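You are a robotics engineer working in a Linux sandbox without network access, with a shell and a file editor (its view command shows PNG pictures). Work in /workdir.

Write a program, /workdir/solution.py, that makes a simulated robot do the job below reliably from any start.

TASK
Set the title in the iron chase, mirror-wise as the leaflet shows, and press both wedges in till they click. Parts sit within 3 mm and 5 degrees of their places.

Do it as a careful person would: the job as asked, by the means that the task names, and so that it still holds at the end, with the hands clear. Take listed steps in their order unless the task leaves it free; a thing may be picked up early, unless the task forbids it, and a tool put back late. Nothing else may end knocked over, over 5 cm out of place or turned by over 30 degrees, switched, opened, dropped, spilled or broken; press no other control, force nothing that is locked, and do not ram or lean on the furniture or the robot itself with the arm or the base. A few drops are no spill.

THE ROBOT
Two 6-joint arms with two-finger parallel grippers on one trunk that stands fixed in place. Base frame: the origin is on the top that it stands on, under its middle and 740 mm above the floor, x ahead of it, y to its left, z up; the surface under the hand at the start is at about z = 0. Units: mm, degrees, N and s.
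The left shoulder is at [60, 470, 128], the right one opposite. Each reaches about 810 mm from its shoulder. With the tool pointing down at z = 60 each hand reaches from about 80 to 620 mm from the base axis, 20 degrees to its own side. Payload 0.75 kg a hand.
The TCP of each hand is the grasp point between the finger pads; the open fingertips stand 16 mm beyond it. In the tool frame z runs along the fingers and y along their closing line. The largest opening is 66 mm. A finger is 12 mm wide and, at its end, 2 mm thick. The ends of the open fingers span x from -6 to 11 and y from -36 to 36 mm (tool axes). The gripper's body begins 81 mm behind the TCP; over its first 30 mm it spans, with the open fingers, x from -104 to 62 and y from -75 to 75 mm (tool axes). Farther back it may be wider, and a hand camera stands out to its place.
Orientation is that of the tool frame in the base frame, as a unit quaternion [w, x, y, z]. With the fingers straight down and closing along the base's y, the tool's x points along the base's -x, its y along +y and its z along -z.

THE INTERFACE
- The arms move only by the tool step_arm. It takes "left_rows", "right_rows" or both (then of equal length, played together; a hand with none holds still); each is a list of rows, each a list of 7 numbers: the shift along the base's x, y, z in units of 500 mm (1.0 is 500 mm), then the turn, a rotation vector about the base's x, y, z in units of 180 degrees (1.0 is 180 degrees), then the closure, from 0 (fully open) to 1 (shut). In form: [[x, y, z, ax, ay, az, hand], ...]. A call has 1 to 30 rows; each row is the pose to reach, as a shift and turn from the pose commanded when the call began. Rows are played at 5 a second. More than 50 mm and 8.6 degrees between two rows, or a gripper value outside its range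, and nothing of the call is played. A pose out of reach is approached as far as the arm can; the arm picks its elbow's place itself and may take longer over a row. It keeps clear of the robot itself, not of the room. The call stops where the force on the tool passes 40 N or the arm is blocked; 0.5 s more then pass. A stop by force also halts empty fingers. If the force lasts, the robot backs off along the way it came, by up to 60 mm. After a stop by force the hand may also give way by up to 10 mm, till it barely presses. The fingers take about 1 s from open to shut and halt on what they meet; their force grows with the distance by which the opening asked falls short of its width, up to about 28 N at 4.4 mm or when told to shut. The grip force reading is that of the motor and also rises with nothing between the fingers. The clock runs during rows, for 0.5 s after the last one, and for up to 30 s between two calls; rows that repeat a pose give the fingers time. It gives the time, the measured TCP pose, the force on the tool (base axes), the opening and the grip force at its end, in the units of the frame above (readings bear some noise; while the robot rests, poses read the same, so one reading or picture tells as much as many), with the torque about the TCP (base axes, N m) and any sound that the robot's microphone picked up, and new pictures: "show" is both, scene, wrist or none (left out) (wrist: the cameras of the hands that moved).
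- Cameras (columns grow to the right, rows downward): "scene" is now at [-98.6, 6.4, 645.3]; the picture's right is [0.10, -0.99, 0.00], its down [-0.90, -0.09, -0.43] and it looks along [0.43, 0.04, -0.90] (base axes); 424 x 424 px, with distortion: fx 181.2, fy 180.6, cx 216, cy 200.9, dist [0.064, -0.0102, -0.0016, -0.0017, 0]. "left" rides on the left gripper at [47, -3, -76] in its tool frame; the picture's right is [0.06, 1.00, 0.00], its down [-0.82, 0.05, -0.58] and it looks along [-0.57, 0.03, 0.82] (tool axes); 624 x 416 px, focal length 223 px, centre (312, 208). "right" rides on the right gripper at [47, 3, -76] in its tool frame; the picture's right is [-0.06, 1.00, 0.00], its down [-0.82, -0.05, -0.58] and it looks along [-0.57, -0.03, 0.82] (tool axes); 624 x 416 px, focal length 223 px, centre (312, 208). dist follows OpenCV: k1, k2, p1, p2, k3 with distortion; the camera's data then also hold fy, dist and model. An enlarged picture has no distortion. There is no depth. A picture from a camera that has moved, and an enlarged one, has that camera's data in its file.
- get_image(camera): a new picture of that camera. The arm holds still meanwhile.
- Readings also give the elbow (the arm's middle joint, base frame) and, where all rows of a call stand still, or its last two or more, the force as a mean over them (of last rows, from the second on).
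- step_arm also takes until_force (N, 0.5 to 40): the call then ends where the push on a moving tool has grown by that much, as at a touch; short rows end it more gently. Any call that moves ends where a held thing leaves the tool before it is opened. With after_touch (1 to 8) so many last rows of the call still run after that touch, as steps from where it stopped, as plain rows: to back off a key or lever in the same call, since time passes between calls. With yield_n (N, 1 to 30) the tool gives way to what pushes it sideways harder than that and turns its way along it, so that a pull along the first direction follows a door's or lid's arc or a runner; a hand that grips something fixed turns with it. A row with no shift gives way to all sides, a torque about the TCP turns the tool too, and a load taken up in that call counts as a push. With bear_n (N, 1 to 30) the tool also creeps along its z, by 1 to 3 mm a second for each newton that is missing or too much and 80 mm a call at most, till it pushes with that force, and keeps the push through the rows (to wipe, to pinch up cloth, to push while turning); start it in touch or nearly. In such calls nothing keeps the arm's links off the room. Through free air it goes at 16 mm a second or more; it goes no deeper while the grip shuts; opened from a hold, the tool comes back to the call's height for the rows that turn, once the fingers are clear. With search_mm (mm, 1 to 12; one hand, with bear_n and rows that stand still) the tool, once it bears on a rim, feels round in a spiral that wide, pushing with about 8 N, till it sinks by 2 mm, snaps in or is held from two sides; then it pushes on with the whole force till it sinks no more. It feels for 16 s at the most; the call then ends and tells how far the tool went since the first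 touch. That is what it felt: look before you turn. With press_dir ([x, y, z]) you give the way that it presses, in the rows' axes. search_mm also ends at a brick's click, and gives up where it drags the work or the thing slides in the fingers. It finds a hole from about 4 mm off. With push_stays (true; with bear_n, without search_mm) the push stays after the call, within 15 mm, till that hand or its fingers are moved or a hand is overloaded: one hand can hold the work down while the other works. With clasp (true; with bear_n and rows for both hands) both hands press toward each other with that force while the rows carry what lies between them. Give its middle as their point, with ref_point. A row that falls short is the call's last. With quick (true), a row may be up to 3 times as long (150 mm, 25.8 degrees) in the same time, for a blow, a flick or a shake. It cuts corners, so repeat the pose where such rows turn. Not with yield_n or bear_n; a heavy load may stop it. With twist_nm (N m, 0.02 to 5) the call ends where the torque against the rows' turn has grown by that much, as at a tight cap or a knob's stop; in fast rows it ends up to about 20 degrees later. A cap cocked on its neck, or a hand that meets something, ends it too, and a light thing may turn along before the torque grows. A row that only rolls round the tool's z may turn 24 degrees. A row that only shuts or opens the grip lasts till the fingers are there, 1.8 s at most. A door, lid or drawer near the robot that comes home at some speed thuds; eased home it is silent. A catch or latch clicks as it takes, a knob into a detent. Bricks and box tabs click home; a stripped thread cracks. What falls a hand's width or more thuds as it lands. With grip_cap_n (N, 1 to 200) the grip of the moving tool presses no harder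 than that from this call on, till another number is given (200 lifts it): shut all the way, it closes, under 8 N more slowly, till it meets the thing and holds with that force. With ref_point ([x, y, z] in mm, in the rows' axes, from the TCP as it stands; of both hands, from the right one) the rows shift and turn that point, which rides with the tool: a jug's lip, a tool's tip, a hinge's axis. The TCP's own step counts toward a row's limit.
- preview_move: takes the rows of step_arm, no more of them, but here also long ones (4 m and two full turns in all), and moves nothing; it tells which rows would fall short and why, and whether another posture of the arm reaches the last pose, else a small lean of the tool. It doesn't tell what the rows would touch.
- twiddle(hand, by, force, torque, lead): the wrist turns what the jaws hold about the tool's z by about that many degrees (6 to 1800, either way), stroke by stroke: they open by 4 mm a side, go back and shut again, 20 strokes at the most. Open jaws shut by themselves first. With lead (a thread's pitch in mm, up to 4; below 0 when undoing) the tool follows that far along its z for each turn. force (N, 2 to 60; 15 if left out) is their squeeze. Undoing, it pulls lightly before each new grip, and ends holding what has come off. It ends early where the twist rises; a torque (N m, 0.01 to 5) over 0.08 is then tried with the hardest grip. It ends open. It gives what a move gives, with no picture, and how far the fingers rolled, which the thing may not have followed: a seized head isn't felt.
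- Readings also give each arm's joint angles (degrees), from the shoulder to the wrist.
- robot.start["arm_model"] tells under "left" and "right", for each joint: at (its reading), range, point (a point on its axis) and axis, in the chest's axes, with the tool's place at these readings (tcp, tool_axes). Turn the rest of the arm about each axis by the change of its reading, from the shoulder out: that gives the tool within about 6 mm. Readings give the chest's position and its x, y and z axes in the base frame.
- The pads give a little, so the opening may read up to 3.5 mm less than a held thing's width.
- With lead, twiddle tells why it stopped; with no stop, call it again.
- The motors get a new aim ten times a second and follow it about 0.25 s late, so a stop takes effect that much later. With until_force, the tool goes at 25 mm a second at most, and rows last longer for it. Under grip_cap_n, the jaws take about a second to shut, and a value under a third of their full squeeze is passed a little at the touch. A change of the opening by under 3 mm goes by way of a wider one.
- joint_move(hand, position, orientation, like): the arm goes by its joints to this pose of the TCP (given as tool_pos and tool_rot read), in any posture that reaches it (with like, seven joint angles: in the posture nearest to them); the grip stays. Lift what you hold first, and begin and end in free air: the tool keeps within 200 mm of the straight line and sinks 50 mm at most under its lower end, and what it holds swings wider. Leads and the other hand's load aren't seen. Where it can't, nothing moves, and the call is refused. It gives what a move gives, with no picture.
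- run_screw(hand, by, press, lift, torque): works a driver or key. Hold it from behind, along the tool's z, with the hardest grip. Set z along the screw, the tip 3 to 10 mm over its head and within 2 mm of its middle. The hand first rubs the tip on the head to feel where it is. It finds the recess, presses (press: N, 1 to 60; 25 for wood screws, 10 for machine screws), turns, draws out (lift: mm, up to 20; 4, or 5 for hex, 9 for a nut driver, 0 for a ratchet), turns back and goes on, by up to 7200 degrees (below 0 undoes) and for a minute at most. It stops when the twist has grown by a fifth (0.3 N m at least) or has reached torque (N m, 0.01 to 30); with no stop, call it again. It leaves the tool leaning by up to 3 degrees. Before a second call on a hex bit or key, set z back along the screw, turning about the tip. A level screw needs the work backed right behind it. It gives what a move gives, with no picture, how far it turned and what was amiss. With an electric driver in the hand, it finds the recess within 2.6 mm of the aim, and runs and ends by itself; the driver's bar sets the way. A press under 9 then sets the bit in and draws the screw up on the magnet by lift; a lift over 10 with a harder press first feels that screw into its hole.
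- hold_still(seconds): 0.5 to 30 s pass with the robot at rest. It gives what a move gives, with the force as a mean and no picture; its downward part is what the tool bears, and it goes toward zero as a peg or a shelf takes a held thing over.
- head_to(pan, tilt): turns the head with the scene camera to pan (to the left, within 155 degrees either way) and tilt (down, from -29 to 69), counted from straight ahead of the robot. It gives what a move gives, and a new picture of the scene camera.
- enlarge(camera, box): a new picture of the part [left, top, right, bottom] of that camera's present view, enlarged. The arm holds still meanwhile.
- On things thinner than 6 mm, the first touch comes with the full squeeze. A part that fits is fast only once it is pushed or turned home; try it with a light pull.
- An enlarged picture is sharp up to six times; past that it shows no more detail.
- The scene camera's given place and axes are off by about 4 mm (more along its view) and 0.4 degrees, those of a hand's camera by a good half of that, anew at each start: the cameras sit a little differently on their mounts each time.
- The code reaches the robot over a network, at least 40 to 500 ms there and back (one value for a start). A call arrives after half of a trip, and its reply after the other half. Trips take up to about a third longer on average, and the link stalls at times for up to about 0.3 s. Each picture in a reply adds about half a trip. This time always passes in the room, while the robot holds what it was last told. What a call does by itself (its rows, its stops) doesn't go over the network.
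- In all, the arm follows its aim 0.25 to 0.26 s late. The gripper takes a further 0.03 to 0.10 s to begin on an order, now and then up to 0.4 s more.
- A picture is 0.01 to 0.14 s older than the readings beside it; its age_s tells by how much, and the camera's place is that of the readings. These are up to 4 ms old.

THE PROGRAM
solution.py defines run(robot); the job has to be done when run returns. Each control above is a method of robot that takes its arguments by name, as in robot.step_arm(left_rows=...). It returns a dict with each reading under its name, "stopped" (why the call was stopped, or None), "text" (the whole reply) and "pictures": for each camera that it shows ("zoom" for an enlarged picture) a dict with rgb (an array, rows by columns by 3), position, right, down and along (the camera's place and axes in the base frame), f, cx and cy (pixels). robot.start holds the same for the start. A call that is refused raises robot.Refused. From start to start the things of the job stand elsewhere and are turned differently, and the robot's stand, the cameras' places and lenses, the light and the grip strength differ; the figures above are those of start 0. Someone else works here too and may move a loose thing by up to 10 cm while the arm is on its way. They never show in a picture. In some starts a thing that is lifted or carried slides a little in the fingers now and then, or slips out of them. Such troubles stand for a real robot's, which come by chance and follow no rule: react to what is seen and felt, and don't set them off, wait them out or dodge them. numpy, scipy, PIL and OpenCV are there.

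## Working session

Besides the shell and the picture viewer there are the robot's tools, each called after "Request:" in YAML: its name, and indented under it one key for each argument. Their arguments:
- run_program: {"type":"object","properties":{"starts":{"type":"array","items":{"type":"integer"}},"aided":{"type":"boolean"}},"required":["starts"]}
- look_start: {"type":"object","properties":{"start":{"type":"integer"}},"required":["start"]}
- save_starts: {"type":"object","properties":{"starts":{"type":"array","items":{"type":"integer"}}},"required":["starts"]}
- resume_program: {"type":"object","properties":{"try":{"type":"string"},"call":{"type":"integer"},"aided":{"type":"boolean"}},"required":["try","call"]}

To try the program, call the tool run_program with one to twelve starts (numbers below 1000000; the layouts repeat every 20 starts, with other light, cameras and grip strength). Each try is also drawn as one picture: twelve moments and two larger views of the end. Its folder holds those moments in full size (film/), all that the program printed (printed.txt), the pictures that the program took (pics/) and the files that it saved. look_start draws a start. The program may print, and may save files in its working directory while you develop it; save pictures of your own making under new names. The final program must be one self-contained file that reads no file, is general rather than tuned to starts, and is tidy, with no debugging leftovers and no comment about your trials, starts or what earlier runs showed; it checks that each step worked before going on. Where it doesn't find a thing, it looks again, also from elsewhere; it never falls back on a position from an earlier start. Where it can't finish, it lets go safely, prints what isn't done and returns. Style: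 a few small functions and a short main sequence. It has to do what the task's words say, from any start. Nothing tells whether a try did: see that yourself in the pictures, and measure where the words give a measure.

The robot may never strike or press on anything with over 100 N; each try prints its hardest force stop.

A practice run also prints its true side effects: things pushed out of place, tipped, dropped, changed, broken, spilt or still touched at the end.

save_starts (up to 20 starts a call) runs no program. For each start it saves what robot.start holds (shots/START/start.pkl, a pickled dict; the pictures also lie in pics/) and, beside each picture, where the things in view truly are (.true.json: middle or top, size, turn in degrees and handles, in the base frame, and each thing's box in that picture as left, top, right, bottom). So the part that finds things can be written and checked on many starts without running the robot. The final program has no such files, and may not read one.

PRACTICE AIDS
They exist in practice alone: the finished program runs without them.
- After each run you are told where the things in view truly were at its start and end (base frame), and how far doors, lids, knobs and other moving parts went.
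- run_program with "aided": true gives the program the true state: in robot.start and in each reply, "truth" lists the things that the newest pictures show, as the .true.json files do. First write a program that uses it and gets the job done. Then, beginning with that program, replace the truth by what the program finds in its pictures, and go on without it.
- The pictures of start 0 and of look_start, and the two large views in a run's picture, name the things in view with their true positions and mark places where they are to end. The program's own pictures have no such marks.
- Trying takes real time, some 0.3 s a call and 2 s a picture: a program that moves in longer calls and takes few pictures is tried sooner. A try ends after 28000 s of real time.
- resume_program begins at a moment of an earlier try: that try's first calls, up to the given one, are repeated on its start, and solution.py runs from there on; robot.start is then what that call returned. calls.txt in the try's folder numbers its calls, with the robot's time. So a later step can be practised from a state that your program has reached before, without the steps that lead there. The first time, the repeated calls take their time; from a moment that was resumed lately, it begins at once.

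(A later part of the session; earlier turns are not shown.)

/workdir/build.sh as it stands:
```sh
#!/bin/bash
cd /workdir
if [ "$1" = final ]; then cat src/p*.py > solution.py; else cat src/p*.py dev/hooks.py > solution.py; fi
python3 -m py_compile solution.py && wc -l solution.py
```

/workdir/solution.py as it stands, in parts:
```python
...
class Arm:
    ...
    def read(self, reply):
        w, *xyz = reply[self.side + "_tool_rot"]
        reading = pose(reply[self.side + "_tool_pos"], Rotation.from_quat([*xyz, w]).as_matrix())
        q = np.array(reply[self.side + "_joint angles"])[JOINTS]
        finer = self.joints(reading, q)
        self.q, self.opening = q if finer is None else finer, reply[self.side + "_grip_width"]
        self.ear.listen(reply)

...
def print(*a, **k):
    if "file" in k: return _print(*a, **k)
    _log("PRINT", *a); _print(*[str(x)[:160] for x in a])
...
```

```bash
cd /workdir && cat src/p4_arm.py src/p5_plan.py
```

```text
# ---------------------------------------------------------------------------------------------
# An arm: soft joints with friction, readings that are off, and a camera that tells by how much

JOINTS = [0, 1, 3, 4, 5, 6]
JOINT_DOUBT = np.array([0.7, 1, 1, 2, 2.5, 4])              # how far a joint may be from its reading
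SAG = np.array([0, 0.14, 0.11, 0, 0, 0])                    # a command must lead its joint by this times its lever,
FRICTION = np.array([0.17, 0.7, 0.45, 0.15, 0.1, 0.28])     # and this much more the way that it moves
WIDEST, FINGERTIP = 66.0, np.array([2.5, 0, 16])
HAND_VIEW = [84, 0, 540, 304]                               # the fingers and what lies below them
SIDE_ROOM = {"left": 60, "right": 200}                      # for the upper arm: a wall stands at the left


def swing(q):
    """How far the top of the upper arm leans out to the robot's side at these joint angles."""
    return -300 * np.sin(np.radians(q[:2])).prod()


class Ear:
    """Notes which wedges were heard to snap home, and not to pop out again."""

    def __init__(self):
        self.step, self.wedge, self.clicked = None, None, set()

    def attend(self, step):
        """Begin a step. Sounds are put down to the wedge that was worked on last."""
        self.step, self.wedge = step, step if step.kind in WEDGES else self.wedge

    def listen(self, reply):
        for sound in re.findall("snap|pop", str(self.wedge and reply.get("heard"))):
            (self.clicked.add if sound == "snap" else self.clicked.discard)(self.wedge)


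class Arm:
    def __init__(self, robot, side, ear):
        self.robot, self.side, self.ear = robot, side, ear
        model, chest = robot.start["arm_model"][side], np.array(robot.start["chest position"])
        self.at, self.limits = np.array(model["at"])[JOINTS], np.array(model["range"])[JOINTS]
        self.axes, self.pivots = unit(np.array(model["axis"])[JOINTS]), np.array(model["point"])[JOINTS] + chest
        self.home = pose(model["tcp"] + chest, Rotation.from_matrix(np.transpose(model["tool_axes"])).as_matrix())
        self.trim, self.looked_from = np.zeros(6), np.zeros(3)
        self.error, self.doubt = np.zeros(6), 1.0           # true minus read joints; share of JOINT_DOUBT
        self.closure, self.load = 0.0, None                 # load: the held Part, posed in the tool's frame
        self.read(robot.start)
        self.camera = self.camera_mount(robot.start["pictures"][side])
        self.anchor()

    def camera_mount(self, picture):
        """The camera's pose in the tool's frame, corrected by where it sees the fingers."""
        view = View(tones(picture["rgb"]), picture, inv(self.tool) @ camera_pose(picture))
        freedom = np.diag([2.5, 2.5, 2.5, 0.2, 0.2, 0.2])
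        fit = fit_edges(view, partial(finger_edges, self.opening), np.eye(4), freedom, retries=0)
        return inv(fit.pose) @ view.camera if fit.support > 0.6 else view.camera

    def forward(self, q):
        """The tool's pose at joint angles q, and its twist for a degree of each joint."""
        T, axes, pivots = np.eye(4), [], []
        for rotation, axis, pivot in zip(turn(self.axes * (q - self.at)[:, None]), self.axes, self.pivots):
            axes.append(T[:3, :3] @ axis)
            pivots.append(moved(T, pivot))
            T = T @ pose(pivot - rotation @ pivot, rotation)
        T = T @ self.home
        return T, np.hstack([np.radians(np.cross(axes, T[:3, 3] - pivots)), axes])

    def joints(self, goal, q=None):
        """The joint angles for a tool pose, found from q on; None if it is out of reach."""
        fresh, q = q is None, self.at if q is None else q
        for _ in range(20):
            T, twists = self.forward(q)
            step = np.linalg.solve(twists.T, gap(T, goal))
            q = q + step / max(1, np.abs(step[:5]).max() / 25)
            if np.abs(step).max() < 0.05:
                return wrap(q) if fresh else q
        return None

    def reaches(self, q):
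        """Whether these joint angles keep away from the joints' ends, a straight elbow or wrist, and the wall."""
        return (q is not None and (np.abs(q - self.limits.mean(1)) < np.ptp(self.limits, axis=1) / 2 - 9).all()
                and q[2] > 28 and q[4] > 20 and swing(q) < SIDE_ROOM[self.side] - 15)

    def read(self, reply):
        w, *xyz = reply[self.side + "_tool_rot"]
        reading = pose(reply[self.side + "_tool_pos"], Rotation.from_quat([*xyz, w]).as_matrix())
        q = np.array(reply[self.side + "_joint angles"])[JOINTS]
        finer = self.joints(reading, q)
        self.q, self.opening = q if finer is None else finer, reply[self.side + "_grip_width"]
        self.ear.listen(reply)

    @property
    def tool(self):
        """Where the tool truly is, as far as known."""
        return self.forward(self.q + self.error)[0]

    def lead(self, q, way):
        """The command that brings the joints to rest at q when they come that way."""
        return q + SAG * self.forward(q)[1][:, 2] + self.trim + way * FRICTION

    def commands(self, path):
        """The commands that lead the tool along a path of poses against sag and friction, and
        the way that each joint moves last."""
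        q, way, commands = self.q, np.zeros(6), []
        for T in path:
            goal = self.joints(T, q + self.error)
            if goal is None:
                raise Trouble("a pose is out of reach")
            step = goal - self.error - q
            way, q = np.where(np.abs(step) > 0.04, (np.sign(step), q + step), (way, q))
            commands.append(self.lead(q, way))
        return commands, way

    def rows(self, poses):
        rows, last = [], np.zeros(3)
        for T in poses:
            shift, spin = gap(self.command, T).reshape(2, 3)
            last = min(spin, spin - 360 * unit(spin), key=lambda way: np.linalg.norm(way - last))
            rows.append([*shift / 500, *last / 180, self.closure])
        return {self.side + "_rows": rows}

    def objection(self, path):
        """Why the robot would not play this path, or None."""
        try:
            commands = self.commands(path)[0]
        except Trouble as trouble:
            return str(trouble)
        if max(map(swing, commands)) > max(SIDE_ROOM[self.side], swing(self.q) + 5):
            return "the upper arm would swing out"
        poses = [self.forward(q)[0] for q in commands[::-(len(commands) // 30 + 1)][::-1]]
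        text = self.robot.preview_move(**self.rows(poses))["text"]
        return text if "fall short" in text else None

    def play(self, poses, **options):
        poses = [T for a, b in zip([self.command] + poses, poses) for T in line(a, b, 48, 8.3)]
        for first in range(0, len(poses), 20):
            reply = self.robot.step_arm(**self.rows(poses[first:first + 20]), **options)
            self.command = poses[:first + 20][-1]
            self.read(reply)
            if reply["stopped"]:
                self.anchor()
                raise Trouble(f"the {self.side} arm was stopped")
        return reply

    def follow(self, path, touching=False):
        """Move along a path. In free air, learn the sag from where the joints stop."""
        if self.objection(path):
            raise Trouble(f"the {self.side} arm can't go there")
        (commands, way), before = self.commands(path), self.q
        self.play([self.forward(q)[0] for q in commands + commands[-1:]])
        if not touching:
            share = min(0.25 + np.abs(self.q - before)[1:3].max() / 50, 0.7)
            self.trim += share * np.abs(way) * (commands[-1] - self.lead(self.q, way)).clip(-0.8, 0.8)

    def go(self, goal, step=10.0, touching=False):
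        self.follow(line(self.tool, goal, step, step / 4), touching)

    def is_at(self, goal, slack):
        """Whether the tool is within slack mm of a pose, and about as near in degrees."""
        return (np.abs(gap(self.tool, goal)) < slack * np.array([1, 1, 1.5, 1, 1, 0.8])).all()

    def settle(self, goal, slack):
        for _ in range(4):
            if not self.is_at(goal, slack):
                self.go(goal)

    def grip(self, opening):
        self.closure = float(np.clip(1 - opening / WIDEST, 0, 1))
        self.play([self.command] * 2)

    def anchor(self):
        """Make the command known again, after a stop or at the start, by giving it in full."""
        self.command = self.forward(self.lead(self.q, 0))[0]
        *xyz, w = Rotation.from_matrix(self.command[:3, :3]).as_quat()
        with suppress(self.robot.Refused):
            self.read(self.robot.joint_move(hand=self.side, position=list(self.command[:3, 3]), orientation=[w, *xyz]))

    def look(self):
        picture = self.robot.enlarge(camera=self.side, box=HAND_VIEW)["pictures"]["zoom"]
        return View(tones(picture["rgb"]), picture, self.tool @ self.camera, self.tool, self.opening)

    def locate(self, view, edges, start, boxes, first):
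        """Fit a thing on the bench in the hand's view, which also tells the joints' errors. Gives
        its pose, or None. first: whether the last look was at something else."""
        way = np.linalg.norm(view.tool[:3, 3] - self.looked_from)
        doubt = JOINT_DOUBT * (self.doubt if first else 0.1 + way / 600)
        twists = -self.forward(self.q + self.error)[1] * doubt[:, None]
        twists[:, :3] += np.cross(np.radians(twists[:, 3:]), start[:3, 3] - view.tool[:3, 3])
        own = np.diag([3, 3, 1, 0.2, 0.2, 2.5] if first else [0.6, 0.6, 0.4, 0.1, 0.1, 0.4])
        fit = fit_edges(view, edges, start, np.vstack([twists, own]), boxes)
        if fit.support < (0.55 if first else 0.4) or first and fit.doubt.max() > 2.5:
            return None
        self.error += fit.used[:6] * doubt
        self.looked_from = view.tool[:3, 3]
        if edges is chase_edges:                            # only a thing that large tells all six errors
            self.doubt = 0.45
        found = self.tool @ inv(view.tool) @ fit.pose
        view.tool, view.camera = self.tool, self.tool @ self.camera
        return found

    def check_load(self, view):
        """Measure how the held part sits in the fingers: as before, slid, or turned square to them.
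        False if it is not seen."""
        kind, held = self.load
        skew = (np.degrees(np.arctan2(held[1, 1], held[1, 0])) + 45) % 90 - 45
        narrow, wide, square = [1, 0.6, 1, 0.4, 2, 0.4], [5, 0.5, 5, 0.4, 10, 4], held @ flat(0, 0, 0, skew)
        trials = ((held, narrow, 0.7), (held, wide, 0.85), (square, wide, 0.85), (held, narrow, 0.45))
        for start, doubts, enough in trials:
            fit = fit_edges(view, partial(part_edges, kind), view.tool @ start, freedoms(doubts, view.tool), retries=0)
            if fit.support > enough and np.abs(fit.used).max() < 4:
                self.load = Part(kind, inv(view.tool) @ fit.pose)
                return True
        return False


# ---------------------------------------------------------------------------------------------
# The bench, and ways across it

HOVER = 45.0                                                # over a part, to look and to carry
HEADROOM = 12.0                                             # over things that the hand passes
MAST, MAST_RADIUS = (-15, 0), 28
MARGINS = (8, 5, 2, -3)                                     # round standing things, whose map errs on the wide side


def hand_points(opening):
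    """Points on the outside of the fingers, the gripper's body and the wrist, in the tool's frame."""
    sections = ((16, 7, 2), (10, 8, 4), (3, 9, 7), (-10, 12, 12), (-24, 17, 17), (-42, 24, 24), (-54, 27, 26))
    fingers = [(2.5 + x * wide, side * (opening / 2 + thick * out), z)
               for x, side, out, (z, wide, thick) in product((-1, 1), (-1, 1), (0, 1), sections)]
    rail = product((-24, 0, 24), np.linspace(-75, 75, 13), (-72, -100))
    camera = product((38, 52, 66), (-15, 0, 15), (-73, -95))
    housing = product(np.linspace(-104, -30, 6), (-24, 0, 24), (-98, -140))
    wrist = product((-33, 33), (-33, 33), (-140, -180, -230))
    return np.array([*fingers, *rail, *camera, *housing, *wrist])


def carried_points(arm):
    """Points on a hand and its load, in the tool's frame."""
    load = [moved(arm.load.pose, corners(arm.load.kind.size))] if arm.load else []
    return np.vstack([hand_points(arm.opening), *load])


def disc(middle, radius):
    return np.hypot(*np.meshgrid(BENCH_Y - middle[1], BENCH_X - middle[0])) < radius


def grown(heights, margin):
    brush = cv2.getStructuringElement(cv2.MORPH_ELLIPSE, (2 * abs(margin) + 1,) * 2)
    return (cv2.dilate if margin > 0 else cv2.erode)(np.float32(heights), brush)


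class Bench:
    """Where the chase and the parts are, and what stands around them."""

    def __init__(self, view):
        self.chase = find_chase(view)
        self.set = {step: part for step in STEPS if (part := find_set(view, self.chase, step))}
        self.loose = find_parts(view, self.chase, Counter(step.kind for step in STEPS if step not in self.set))
        self.strays = find_strays(view, self.chase, self.boxes())
        self.standing, self.margin = standing_heights(view, self.boxes()), MARGINS[0]
        self.standing[disc(MAST, MAST_RADIUS)] = 400

    def set_boxes(self):
        return [(self.chase @ part.pose, part.kind.size) for part in self.set.values()]

    def boxes(self, without=None):
        loose = [(part.pose, part.kind.size) for part in self.loose if part is not without]
        return [(self.chase @ pose(Z * CHASE[2] / 2), CHASE)] + self.set_boxes() + loose

    def heights(self, without=None):
        """How high things stand on each mm of the bench."""
        heights = grown(self.standing, self.margin)
        for T, size in self.boxes(without):
            points = moved(T, corners(np.add(size, (5, 5, 0 if size is CHASE else 2 * RELIEF))))
            inside = cv2.fillConvexPoly(np.zeros(heights.shape, np.uint8), outline_on_bench(points), 1) > 0
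            heights[inside] = heights[inside].clip(min=points[:, 2].max())
        return heights


def clearance(heights, points):
    """How far the lowest of the points lies above what stands under it."""
    i, j = np.rint(points[:, :2] - (BENCH_X[0], BENCH_Y[0])).astype(int).clip(0, np.array(heights.shape) - 1).T
    return (points[:, 2] - heights[i, j]).min()


def lean_of(tool):
    return 180 - tilt_of(tool)


def straightened(tool):
    """A tool pose with the fingers turned straight down, if they lean far."""
    return tool if lean_of(tool) < 38 else nudged(tool, np.r_[0, 0, 0, unit(np.cross(Z, tool[:3, 2])) * lean_of(tool)])


def ways(arm, start, goal, levels=(0, 25, 50, 80, 120), middles=(None, 230, 290, 170, 340)):
    """Paths between two tool poses: low before high, straight before round by the bench's middle."""
    begin, end = arm.joints(straightened(start), arm.q), arm.joints(straightened(goal))
    if begin is None or end is None:
        return
    spin = (end - begin)[[0, 5]] @ arm.axes[[0, 5], 2]
    for level, *xs in sorted(product(levels, middles, middles), key=lambda way: way[0] + 60 * (way[1] != way[2])):
        z = min(start[2, 3], goal[2, 3]) + level
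        first, last = (shifted(T, Z * max(z - T[2, 3], 0)) for T in (start, goal))
        out, back = (straightened(T if x is None else shifted(T, X * (x - T[0, 3]))) for T, x in zip((first, last), xs))
        legs = ((start, first, 0), (first, out, 0), (out, back, spin), (back, last, 0), (last, goal, 0))
        yield [T for a, b, turning in legs if turning or not np.allclose(a, b) for T in line(a, b, spin=turning) + [b]]


def way_out(arm, room, T):
    """Poses from T on that rise and edge away from what stands near, till the hand has room."""
    path = [T]
    while min(room(T)) < HEADROOM and len(path) < 15:
        T = max((shifted(T, (x, y, 8)) for x, y in product((0, -4, 4), repeat=2)), key=room)
        if not arm.reaches(arm.joints(T)):
            break
        path.append(T)
    return path


def travel(arm, bench, goal):
    """Take the hand and its load to a pose by a clear way, which keeps wide of things wherever it can."""
    points, near = carried_points(arm), bench.heights()
    maps = [grown(near, margin) for margin in (0, 4, 8, 11, 14)]

    def room(T):
        return [min(clearance(heights, moved(T, points)), HEADROOM) for heights in maps]

    def clear(T):
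        between = all(np.linalg.norm((T - end)[:2, 3]) > 30 for end in tight)
        return clearance(maps[-1 if between else 0], moved(T, points)) >= needed

    (*out, start), (*back, end) = way_out(arm, room, arm.tool), way_out(arm, room, goal)
    needed = min(room(start)[0], room(end)[0]) - 1
    tight = [T for T in (start, end) if room(T)[-1] < needed]
    for way in ways(arm, start, end):
        path = (out + [start])[1:] + way + back[::-1]
        if all(clear(T) for a, b in zip([start] + way, way) for T in line(a, b, 10, 3)) and not arm.objection(path):
            return arm.follow(path)
    raise Trouble(f"no clear way for the {arm.side} arm")


# ---------------------------------------------------------------------------------------------
# Choosing a grip

GRIP_DEPTH = 8.5                                            # fingertips under a part's top
# The hand's yaw and lean in the part's frame; for a fallen part, how far the fingertips stay back from its middle.
Grip = namedtuple("Grip", "arm kind yaw lean back", defaults=[None])


def hold_of(grip):
    """The tool's pose in the part's frame."""
    rotation = turn(Z * grip.yaw) @ turn(Y * grip.lean) @ DOWN
    if grip.back is not None:
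        return pose(rotation=rotation) @ pose(-FINGERTIP - Z * grip.back)
    height = grip.kind.size[2] / 2 - GRIP_DEPTH + 0.1 * abs(grip.lean)
    return pose(Z * height, rotation) @ pose(-FINGERTIP - X * 0.1 * grip.lean)


def skew_of(grip):
    return abs((grip.yaw + 45) % 90 - 45)


def width_of(grip):
    return grip.kind.size[1 - round(grip.yaw / 90) % 2]


def opening_for(grip):
    return width_of(grip) + 13 + 0.4 * skew_of(grip)


def oddness(grip):
    return abs(grip.lean) + skew_of(grip)


def strain(grip, at):
    """A cost for holding a part there: an odd grip, a long reach, a wrist far round."""
    q = grip.arm.joints(at @ hold_of(grip))
    return oddness(grip) + max(55 - q[2], 0) / 3 + max(abs(q[5]) - 120, 0) / 10


def has_room(arm, heights, tool, opening):
    """Whether the arm reaches a pose from above, and the things around leave the hand room."""
    return (opening <= WIDEST and clearance(heights, moved(tool, hand_points(opening))) > 2
            and all(arm.reaches(arm.joints(shifted(tool, Z * lift))) for lift in (0, HOVER + 10)))


def can_hold(grip, heights, at):
    return has_room(grip.arm, heights, at @ hold_of(grip), opening_for(grip))


def may_go(arm, tool, margin):
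    """Whether the robot's own body leaves the hand room at a pose; the other arm will make way."""
    tool = shifted(tool, -margin * unit(tool[:3, 3]))
    paths = ways(arm, arm.tool, shifted(tool, Z * HOVER), [0], [230, 320])
    return any(not why or "other arm" in why for why in (arm.objection(path + [tool]) for path in paths))


def may_hold(grip, at, margin=5):
    return may_go(grip.arm, at @ hold_of(grip), margin)


def free_spots(heights, kind, tip=0 * X):
    """Poses on the open bench, roomy ones near its middle first."""
    room = cv2.distanceTransform(np.uint8(heights == 0), cv2.DIST_L2, 5)
    spots = {(x, y): room[int(x - BENCH_X[0]), int(y - BENCH_Y[0])]
             for x, y in product(range(120, 380, 20), range(-200, 201, 20))}
    for x, y in sorted(spots, key=lambda spot: np.hypot(spot[0] - 200, spot[1]) / 8 - min(spots[spot], 50)):
        if spots[x, y] > max(kind.size) / 2 + 14:
            yield from (lying(kind, x, y, yaw, tip) for yaw in range(0, 360, 45))


def tip_for(hold):
    """The way nearest to upright that a part held like this can be laid on the bench."""
    tips = (0 * X, 90 * X, -90 * X, 90 * Y, -90 * Y, 180 * X)
    return next(tip for tip in tips if lean_of(turn(tip) @ hold[:3, :3]) < 56)


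def resting_place(arm, heights, kind, hold, opening):
    """A pose on the open bench where an arm can lay down a part that it holds like this, or None."""
    spots = (spot for spot in free_spots(heights, kind, tip_for(hold)) if has_room(arm, heights, spot @ hold, opening))
    return next((spot for spot in islice(spots, 60) if may_go(arm, spot @ hold, 20)), None)


def square_grips(arms, kind):
    return [Grip(*way) for way in product(arms, [kind], (0, 90, 180, 270), (0, 12, -12, 24, -24))]


def setting_grips(arms, bench, step, failed):
    """(cost, grip, slot) for the grips across the channel that have room at a step's slot, best first."""
    standing = grown(bench.standing, bench.margin)
    return sorted(((strain(grip, bench.chase @ slot) + 10 * failed[grip], grip, slot)
                   for grip, slot in product(square_grips(arms, step.kind), slots(step))
                   if abs((slot @ hold_of(grip))[1, 1]) > 0.9 and can_hold(grip, standing, bench.chase @ slot)),
                  key=lambda way: way[0])


def relay_spot(heights, first, second):
    """A pose on the open bench where one grip can leave a part and another take it, or None."""
    for spot in free_spots(heights, first.kind):
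        if all(can_hold(grip, heights, spot) and strain(grip, spot) < oddness(grip) + 5 for grip in (first, second)):
            if may_hold(first, spot, 20) and may_hold(second, spot, 20):
                return spot
    return None


def plan(arms, bench, part, step, failed):
    """How to move a part: (grip, slot, None), or (grip, None, spot) where it has to be put down
    on a spot from which another grip takes it to its slot. failed counts grips that went wrong."""
    heights, sets = bench.heights(without=part), setting_grips(arms, bench, step, failed)
    takes = {grip: strain(grip, part.pose) for grip in square_grips(arms, part.kind)
             if can_hold(grip, heights, part.pose)}
    for cost, grip, slot in sorted(sets, key=lambda way: way[0] + takes.get(way[1], 0)):
        if cost + takes.get(grip, 99) < 55 and may_hold(grip, part.pose) and may_hold(grip, bench.chase @ slot):
            return grip, slot, None
    second = next((grip for _, grip, slot in sets if may_hold(grip, bench.chase @ slot)), None)
    every = [Grip(*way) for way in product(arms, [part.kind], range(0, 360, 6), range(-36, 37, 6))]
    for first in sorted(every, key=lambda grip: takes.get(grip, 10 + oddness(grip)) + 10 * failed[grip]):
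        if second and can_hold(first, heights, part.pose) and may_hold(first, part.pose):
            if (spot := relay_spot(heights, first, second)) is not None:
                return first, None, spot
    return None


def choose(arms, bench, step, failed):
    """A part for a step and the plan for it, with the widest margin that allows one."""
    parts = [part for part in reversed(bench.loose) if part.kind == step.kind]
    if not parts:
        raise Trouble(f"the {step.kind.name} is not seen")
    for bench.margin, part in product(MARGINS, parts):
        if way := plan(arms, bench, part, step, failed):
            return part, *way
    raise Trouble(f"no way to bring the {step.kind.name} to its place")


def plan_rescue(arms, bench, part, failed):
    """A grip on a fallen part, and a spot where that grip lays it down as nearly upright as can be."""
    def cost(grip):
        hold, tip = hold_of(grip), tip_for(hold_of(grip))
        leans = lean_of(part.pose @ hold) + lean_of(turn(tip) @ hold[:3, :3])
        return np.linalg.norm(tip) + 0.3 * leans + 3 * grip.back + 30 * failed[grip]

    grips = [Grip(*way) for way in product(arms, [part.kind], (0, 90, 180, 270), range(-180, 180, 15), (-4, 0, 3, 6))]
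    grips = sorted((grip for grip in grips if lean_of(part.pose @ hold_of(grip)) < 50), key=cost)
    for bench.margin in MARGINS:
        heights = bench.heights(without=part)
        for grip in grips:
            if can_hold(grip, heights, part.pose) and may_hold(grip, part.pose):
                spot = resting_place(grip.arm, heights, part.kind, hold_of(grip), opening_for(grip))
                if spot is not None:
                    return grip, spot
    raise Trouble(f"no way to take up the fallen {part.kind.name}")
```

```bash
cd /workdir && cat src/p6_job.py
```

```text
# ---------------------------------------------------------------------------------------------
# The steps

def park_pose(arm):
    return pose((270, np.sign(arm.pivots[0, 1]) * 440, 240), DOWN)


def park(arm, bench):
    if bench is None:
        arm.follow(line(arm.tool, park_pose(arm)))
    elif not arm.is_at(park_pose(arm), 20):
        travel(arm, bench, park_pose(arm))


def see_part(arm, bench, view, part, first):
    """Where a loose part is, by the hand's camera."""
    found = arm.locate(view, partial(part_edges, part.kind), part.pose, bench.boxes(), first)
    if found is None:
        raise Trouble(f"the {part.kind.name} is not where it was")
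    return Part(part.kind, nudged(part.pose, gap(part.pose, found) * (1, 1, 1, 0, 0, 1)))


def see_load(arm, view):
    if arm.opening < 5 or not arm.check_load(view):
        raise Trouble(f"the {arm.load.kind.name} is not seen in the fingers")


def see_chase(arm, bench, first):
    """Measure the chase by the hand's camera; at the first look, the part in the fingers too."""
    view, boxes = arm.look(), bench.set_boxes()
    if arm.load:
        if first:
            see_load(arm, view)
        boxes.append((view.tool @ arm.load.pose, arm.load.kind.size))
    start = flat(*bench.chase[:2, 3], 0, yaw_of(bench.chase)) if first else bench.chase
    found = arm.locate(view, chase_edges, start, boxes, first)
    if found is None:
        raise Trouble("the chase is not where it was")
    bench.chase = found
    return view


def pick(bench, part, grip):
    arm, hold = grip.arm, hold_of(grip)
    arm.grip(opening_for(grip))
    travel(arm, bench, shifted(part.pose @ hold, Z * HOVER))
    bench.loose = [other for other in bench.loose if other is not part]
    view = arm.look()
    part = see_part(arm, bench, view, part, first=True)
    if grip.back is None and not shows_glyph(view, *part):
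        raise Trouble(f"the {part.kind.name} is not where it was")
    arm.settle(shifted(part.pose @ hold, Z * 22), slack=2)
    arm.go(part.pose @ hold)
    part = see_part(arm, bench, arm.look(), part, first=False)
    arm.settle(part.pose @ hold, slack=1.3)
    arm.grip(0)
    if not width_of(grip) - 4 < arm.opening < opening_for(grip) - 8:
        raise Trouble(f"the fingers missed the {part.kind.name}")
    held = inv(arm.tool) @ part.pose
    arm.load = Part(part.kind, nudged(held, gap(held, inv(hold)) * (0, 1, 0, 1, 0, 1)))
    arm.go(shifted(part.pose @ hold, Z * HOVER))
    see_load(arm, arm.look())


def let_go(arm):
    """Open the fingers a little and rise; gives the part that was held, where it now stands."""
    part = Part(arm.load.kind, arm.tool @ arm.load.pose)
    arm.grip(arm.opening + 9)
    arm.load = None
    arm.go(shifted(arm.tool, Z * 35))
    return part


def lookout(arm, bench, tool, aside):
    """A pose over a tool pose, and as far toward aside as there is room."""
    heights = bench.heights()
    for share in (1, 0.7, 0.4, 0):
        over = shifted(tool, Z * HOVER + share * aside)
        if arm.reaches(arm.joints(over)) and clearance(heights, moved(over, hand_points(arm.opening))) > 15:
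            break
    return over


def chase_lookout(arm, bench, slot, hold):
    """A tool pose on the way to a slot from which the camera sees much of the chase."""
    facing = np.sign((slot @ hold)[0, 0])
    aside = bench.chase[:3, 0] * facing * max(40 - facing * slot[0, 3], 0)
    return lookout(arm, bench, bench.chase @ slot @ hold, aside)


def put_down(arm, bench, spot):
    """Lay the held part on the bench, if the mat is seen to be bare there."""
    tool = spot @ inv(arm.load.pose)
    travel(arm, bench, lookout(arm, bench, tool, -40 * tool[:3, 0] * (1, 1, 0)))
    view = arm.look()
    arm.check_load(view)
    if not is_bare(view, spot[:3, 3] * (1, 1, 0), (view.tool @ arm.load.pose, np.add(arm.load.kind.size, 2))):
        bench.standing[disc(spot[:2, 3], 50)] += 30
        raise Trouble("something has come to lie in the way")
    arm.go(shifted(spot, Z * 30) @ inv(arm.load.pose))
    arm.go(shifted(spot, -Z * 5) @ inv(arm.load.pose), touching=True)
    kind, T = let_go(arm)
    bench.loose.append(Part(kind, nudged(spot, gap(spot, T) * (1, 1, 0, 0, 0, 1))))


def stands_upright(arm, bench, part):
    """Whether a part that was just let go in the chase stands there, and has no end perched on a rim."""
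    view = see_chase(arm, bench, first=False)
    freedom = freedoms([2, 0.7, 1.5, 4, 5, 2], bench.chase)
    fit = fit_edges(view, partial(part_edges, part.kind), part.pose, freedom, bench.boxes(), retries=0)
    if fit.support < 0.4:
        raise Trouble(f"the {part.kind.name} is not seen in its channel")
    return np.abs((inv(bench.chase) @ fit.pose)[2, :2] * part.kind.size[:2]).max() < 6.5


def clicks(arm, step, wedge):
    """Whether a wedge has clicked, or does so when the shut fingertips press it harder and harder."""
    touch = pose(moved(wedge.pose, Z * wedge.kind.size[2] / 2), arm.tool[:3, :3]) @ pose(-FINGERTIP)
    for depth in (8, 14, 20):
        if step not in arm.ear.clicked:
            arm.grip(0)
            arm.settle(shifted(touch, Z * 10), slack=1.5)
            arm.go(shifted(touch, -Z * depth), step=4, touching=True)
            arm.go(shifted(touch, Z * 25), step=2)
    return step in arm.ear.clicked


def leave(arm, bench, step):
    """Let the held part go in its channel. Gives whether it sits right; if not, it is gripped again."""
    load, gripped, width = arm.load, arm.tool, arm.opening
    part = let_go(arm)
    if clicks(arm, step, part) if step.kind in WEDGES else stands_upright(arm, bench, part):
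        return True
    arm.grip(width + 9)
    arm.go(gripped, touching=True)
    arm.grip(0)
    arm.load = load
    return False


def insert(arm, bench, step, slot):
    """Lower the held part past its neighbour, close up the row just over the channel, and set it in."""
    def aim(aside, up):
        return bench.chase @ shifted(slot, (aside, 0, up)) @ inv(arm.load.pose)

    push = 6 if step.kind in WEDGES else 3
    for attempt in range(4):
        travel(arm, bench, chase_lookout(arm, bench, slot, inv(arm.load.pose)))
        see_chase(arm, bench, first=True)
        arm.settle(aim(8 + 3 * attempt, 33), slack=2)
        arm.go(aim(8 + 3 * attempt, 15), step=6)
        see_chase(arm, bench, first=False)
        arm.go(aim(0.7 * attempt, 15), step=4, touching=True)
        arm.settle(aim(0.7 * attempt, 15), slack=1)
        arm.go(aim(0.7 * attempt, -push - attempt), step=4, touching=True)
        see_chase(arm, bench, first=False)
        if gap(aim(0, 0), arm.tool)[2] < 6.5 and leave(arm, bench, step):
            bench.set[step] = Part(step.kind, slot)
            return
        arm.go(shifted(arm.tool, Z * HOVER), step=6)
    raise Trouble(f"the {step.kind.name} does not go into its channel")


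def make_way(arms, bench, arm):
    for other in arms:
        if other is not arm:
            park(other, bench)


def set_part(arms, bench, step, failed):
    """Bring a step's part into its slot, by way of a spot on the bench if need be."""
    for _ in range(3):
        part, grip, slot, spot = choose(arms, bench, step, failed)
        make_way(arms, bench, grip.arm)
        failed[grip] += 1
        pick(bench, part, grip)
        if spot is None:
            insert(grip.arm, bench, step, slot)
        else:
            put_down(grip.arm, bench, spot)
        failed[grip] -= 1
        if step in bench.set:
            return
    raise Trouble(f"the {step.kind.name} can't be turned the right way")


def examine(arms, bench, kind, spot):
    """How a part near a spot lies, from slanting views all round; None if there is no such part."""
    heights = bench.heights()
    tools = [flat(*spot, yaw) @ pose((-65, 0, 50), DOWN) for yaw in range(0, 360, 72)]
    takes = {arm: [T for T in tools if has_room(arm, heights, T, WIDEST) and may_go(arm, T, 15)] for arm in arms}
    arm, views = max(arms, key=lambda arm: len(takes[arm])), []
    if len(takes[arm]) < 2:
        return None
    make_way(arms, bench, arm)
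    arm.grip(WIDEST)
    for tool in sorted(takes[arm], key=lambda T: arm.joints(T)[5]):
        travel(arm, bench, tool)
        views.append(arm.look())
    on_chase = (np.abs(moved(inv(bench.chase), spot)) < CHASE / 2 + 15)[:2].all()
    boxes = [(shifted(bench.chase, Z * 4), CHASE)] + bench.set_boxes()
    found = fit_fallen(views, kind, list(guesses(kind, spot, on_chase)), boxes)
    return Part(kind, found.pose) if found.score > 0.4 else None


def rescue(arms, bench, kind, failed, doubted):
    """Search for a missing part, and look closely at doubted ones whose top can't be told from afar.
    One that has fallen is laid on the open bench, nearer to upright. Gives whether that was done."""
    seen = [part for part in bench.loose if part.kind == kind]
    missing = len(seen) < sum(step.kind == kind and step not in bench.set for step in STEPS)
    places = [(None, spot) for spot in bench.strays[:5] if missing]
    places += [(known, known.pose[:3, 3]) for known in seen if doubted and kind not in GLYPHS]
    for known, spot in places:
        part = examine(arms, bench, kind, spot)
        if part and (known is None or tilt_of(part.pose) > 20):
            bench.loose = [other for other in bench.loose if other is not known] + [part]
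            bench.standing[disc(spot, max(kind.size) / 2 + 16)] = 0
            grip, place = plan_rescue(arms, bench, part, failed)
            make_way(arms, bench, grip.arm)
            failed[grip] += 1
            pick(bench, part, grip)
            put_down(grip.arm, bench, place)
            failed[grip] -= 1
            return True
    return False


def holds(arm):
    """Whether a part is still between the fingers."""
    if arm.load:
        arm.read(arm.robot.hold_still(seconds=1))
    if arm.opening < 5:
        arm.load = None
    return arm.load is not None


def unload(arm, bench):
    """Lay the held part on the open bench or, failing that, on what lies right under it."""
    for _ in range(3):
        spot = resting_place(arm, bench.heights(), arm.load.kind, inv(arm.load.pose), arm.opening + 9)
        if spot is not None:
            with suppress(Trouble):
                put_down(arm, bench, spot)
        if not holds(arm):
            return
    depth = clearance(bench.heights(), moved(arm.tool, carried_points(arm)))
    arm.go(shifted(arm.tool, -Z * (max(depth, 0) + 3)), touching=True)
    let_go(arm)


def clear_hand(arm, bench):
    """Rise, put down what is still held, and go to the side."""
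    if not holds(arm) and arm.tool[2, 3] < 60:
        arm.grip(arm.opening + 9)
    if arm.tool[2, 3] < 60:
        arm.go(shifted(arm.tool, Z * (75 - arm.tool[2, 3])))
    if arm.load:
        unload(arm, bench)
    park(arm, bench)


def undone(bench, ear):
    return [step for step in STEPS
            if not bench or step not in bench.set or step.kind in WEDGES and step not in ear.clicked]


def work(arms, bench, ear, failed, setbacks):
    """Do the steps that are left, in their order, until a fresh look at the bench is due."""
    for step in undone(bench, ear):
        ear.attend(step)
        if any(wedge.y == step.y for wedge in ear.clicked):
            continue                                        # that row is locked
        if step in bench.set:                               # a wedge that was not heard to click is set anew
            bench.loose.append(Part(step.kind, bench.chase @ bench.set.pop(step).pose))
        elif rescue(arms, bench, step.kind, failed, doubted=step in setbacks):
            return
        set_part(arms, bench, step, failed)


def run(robot):
    ear, bench, failed, setbacks = Ear(), None, Counter(), Counter()
    arms = [Arm(robot, side, ear) for side in ("left", "right")]
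    troubles = (Trouble, robot.Refused, np.linalg.LinAlgError)
    while max(setbacks.values(), default=0) < 12:
        try:
            for arm in arms:
                clear_hand(arm, bench)
            bench = Bench(bench_view(robot, PANS[setbacks[ear.step] % len(PANS)]))
            if not undone(bench, ear):
                print("The title is set, and both wedges have clicked.")
                return
            work(arms, bench, ear, failed, setbacks)
        except troubles as trouble:
            print("Looking again:", trouble)
        setbacks[ear.step] += 1
    for arm in arms:
        with suppress(*troubles):
            clear_hand(arm, bench)
    print("Not done:", ", ".join(step.kind.name for step in undone(bench, ear)))
```

```bash
cd /workdir && ./build.sh final && python3 - <<'E'
import ast,re,collections
src=open('solution.py').read()
t=ast.parse(src)
names=collections.Counter()
for n in ast.walk(t):
    if isinstance(n,ast.Name): names[n.id]+=1
    elif isinstance(n,ast.Attribute): names[n.attr]+=1
defs=[]
for n in ast.walk(t):
    if isinstance(n,(ast.FunctionDef,ast.ClassDef)):
        if names[n.name]==0 and not n.name.startswith('__'): print('unused def',n.name)
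    if isinstance(n,(ast.Import,ast.ImportFrom)):
        for a in n.names:
            if names[a.asname or a.name]==0: print('unused import',a.name)
for n in t.body:
    if isinstance(n,ast.Assign):
        for x in ast.walk(n.targets[0]):
            if isinstance(x,ast.Name) and names[x.id]<2: print('unused const',x.id)
# unused locals/args
for f in ast.walk(t):
    if isinstance(f,ast.FunctionDef):
        loads={n.id for n in ast.walk(f) if isinstance(n,ast.Name) and isinstance(n.ctx,ast.Load)}
        stores={n.id for n in ast.walk(f) if isinstance(n,ast.Name) and isinstance(n.ctx,ast.Store)}
        args={a.arg for a in f.args.args}
        u=(stores|args)-loads-{'_','self'}
        if u: print(f.name,u)
print(max(len(l) for l in src.splitlines()))
print(re.findall(r'.*(?:truth|open\(|pickle|start \d|trial |debug).*',src))
E
cp solution.py final_043.py
```

```text
1463 solution.py
unused def run
finger_edges {'eye'}
120
[]
```

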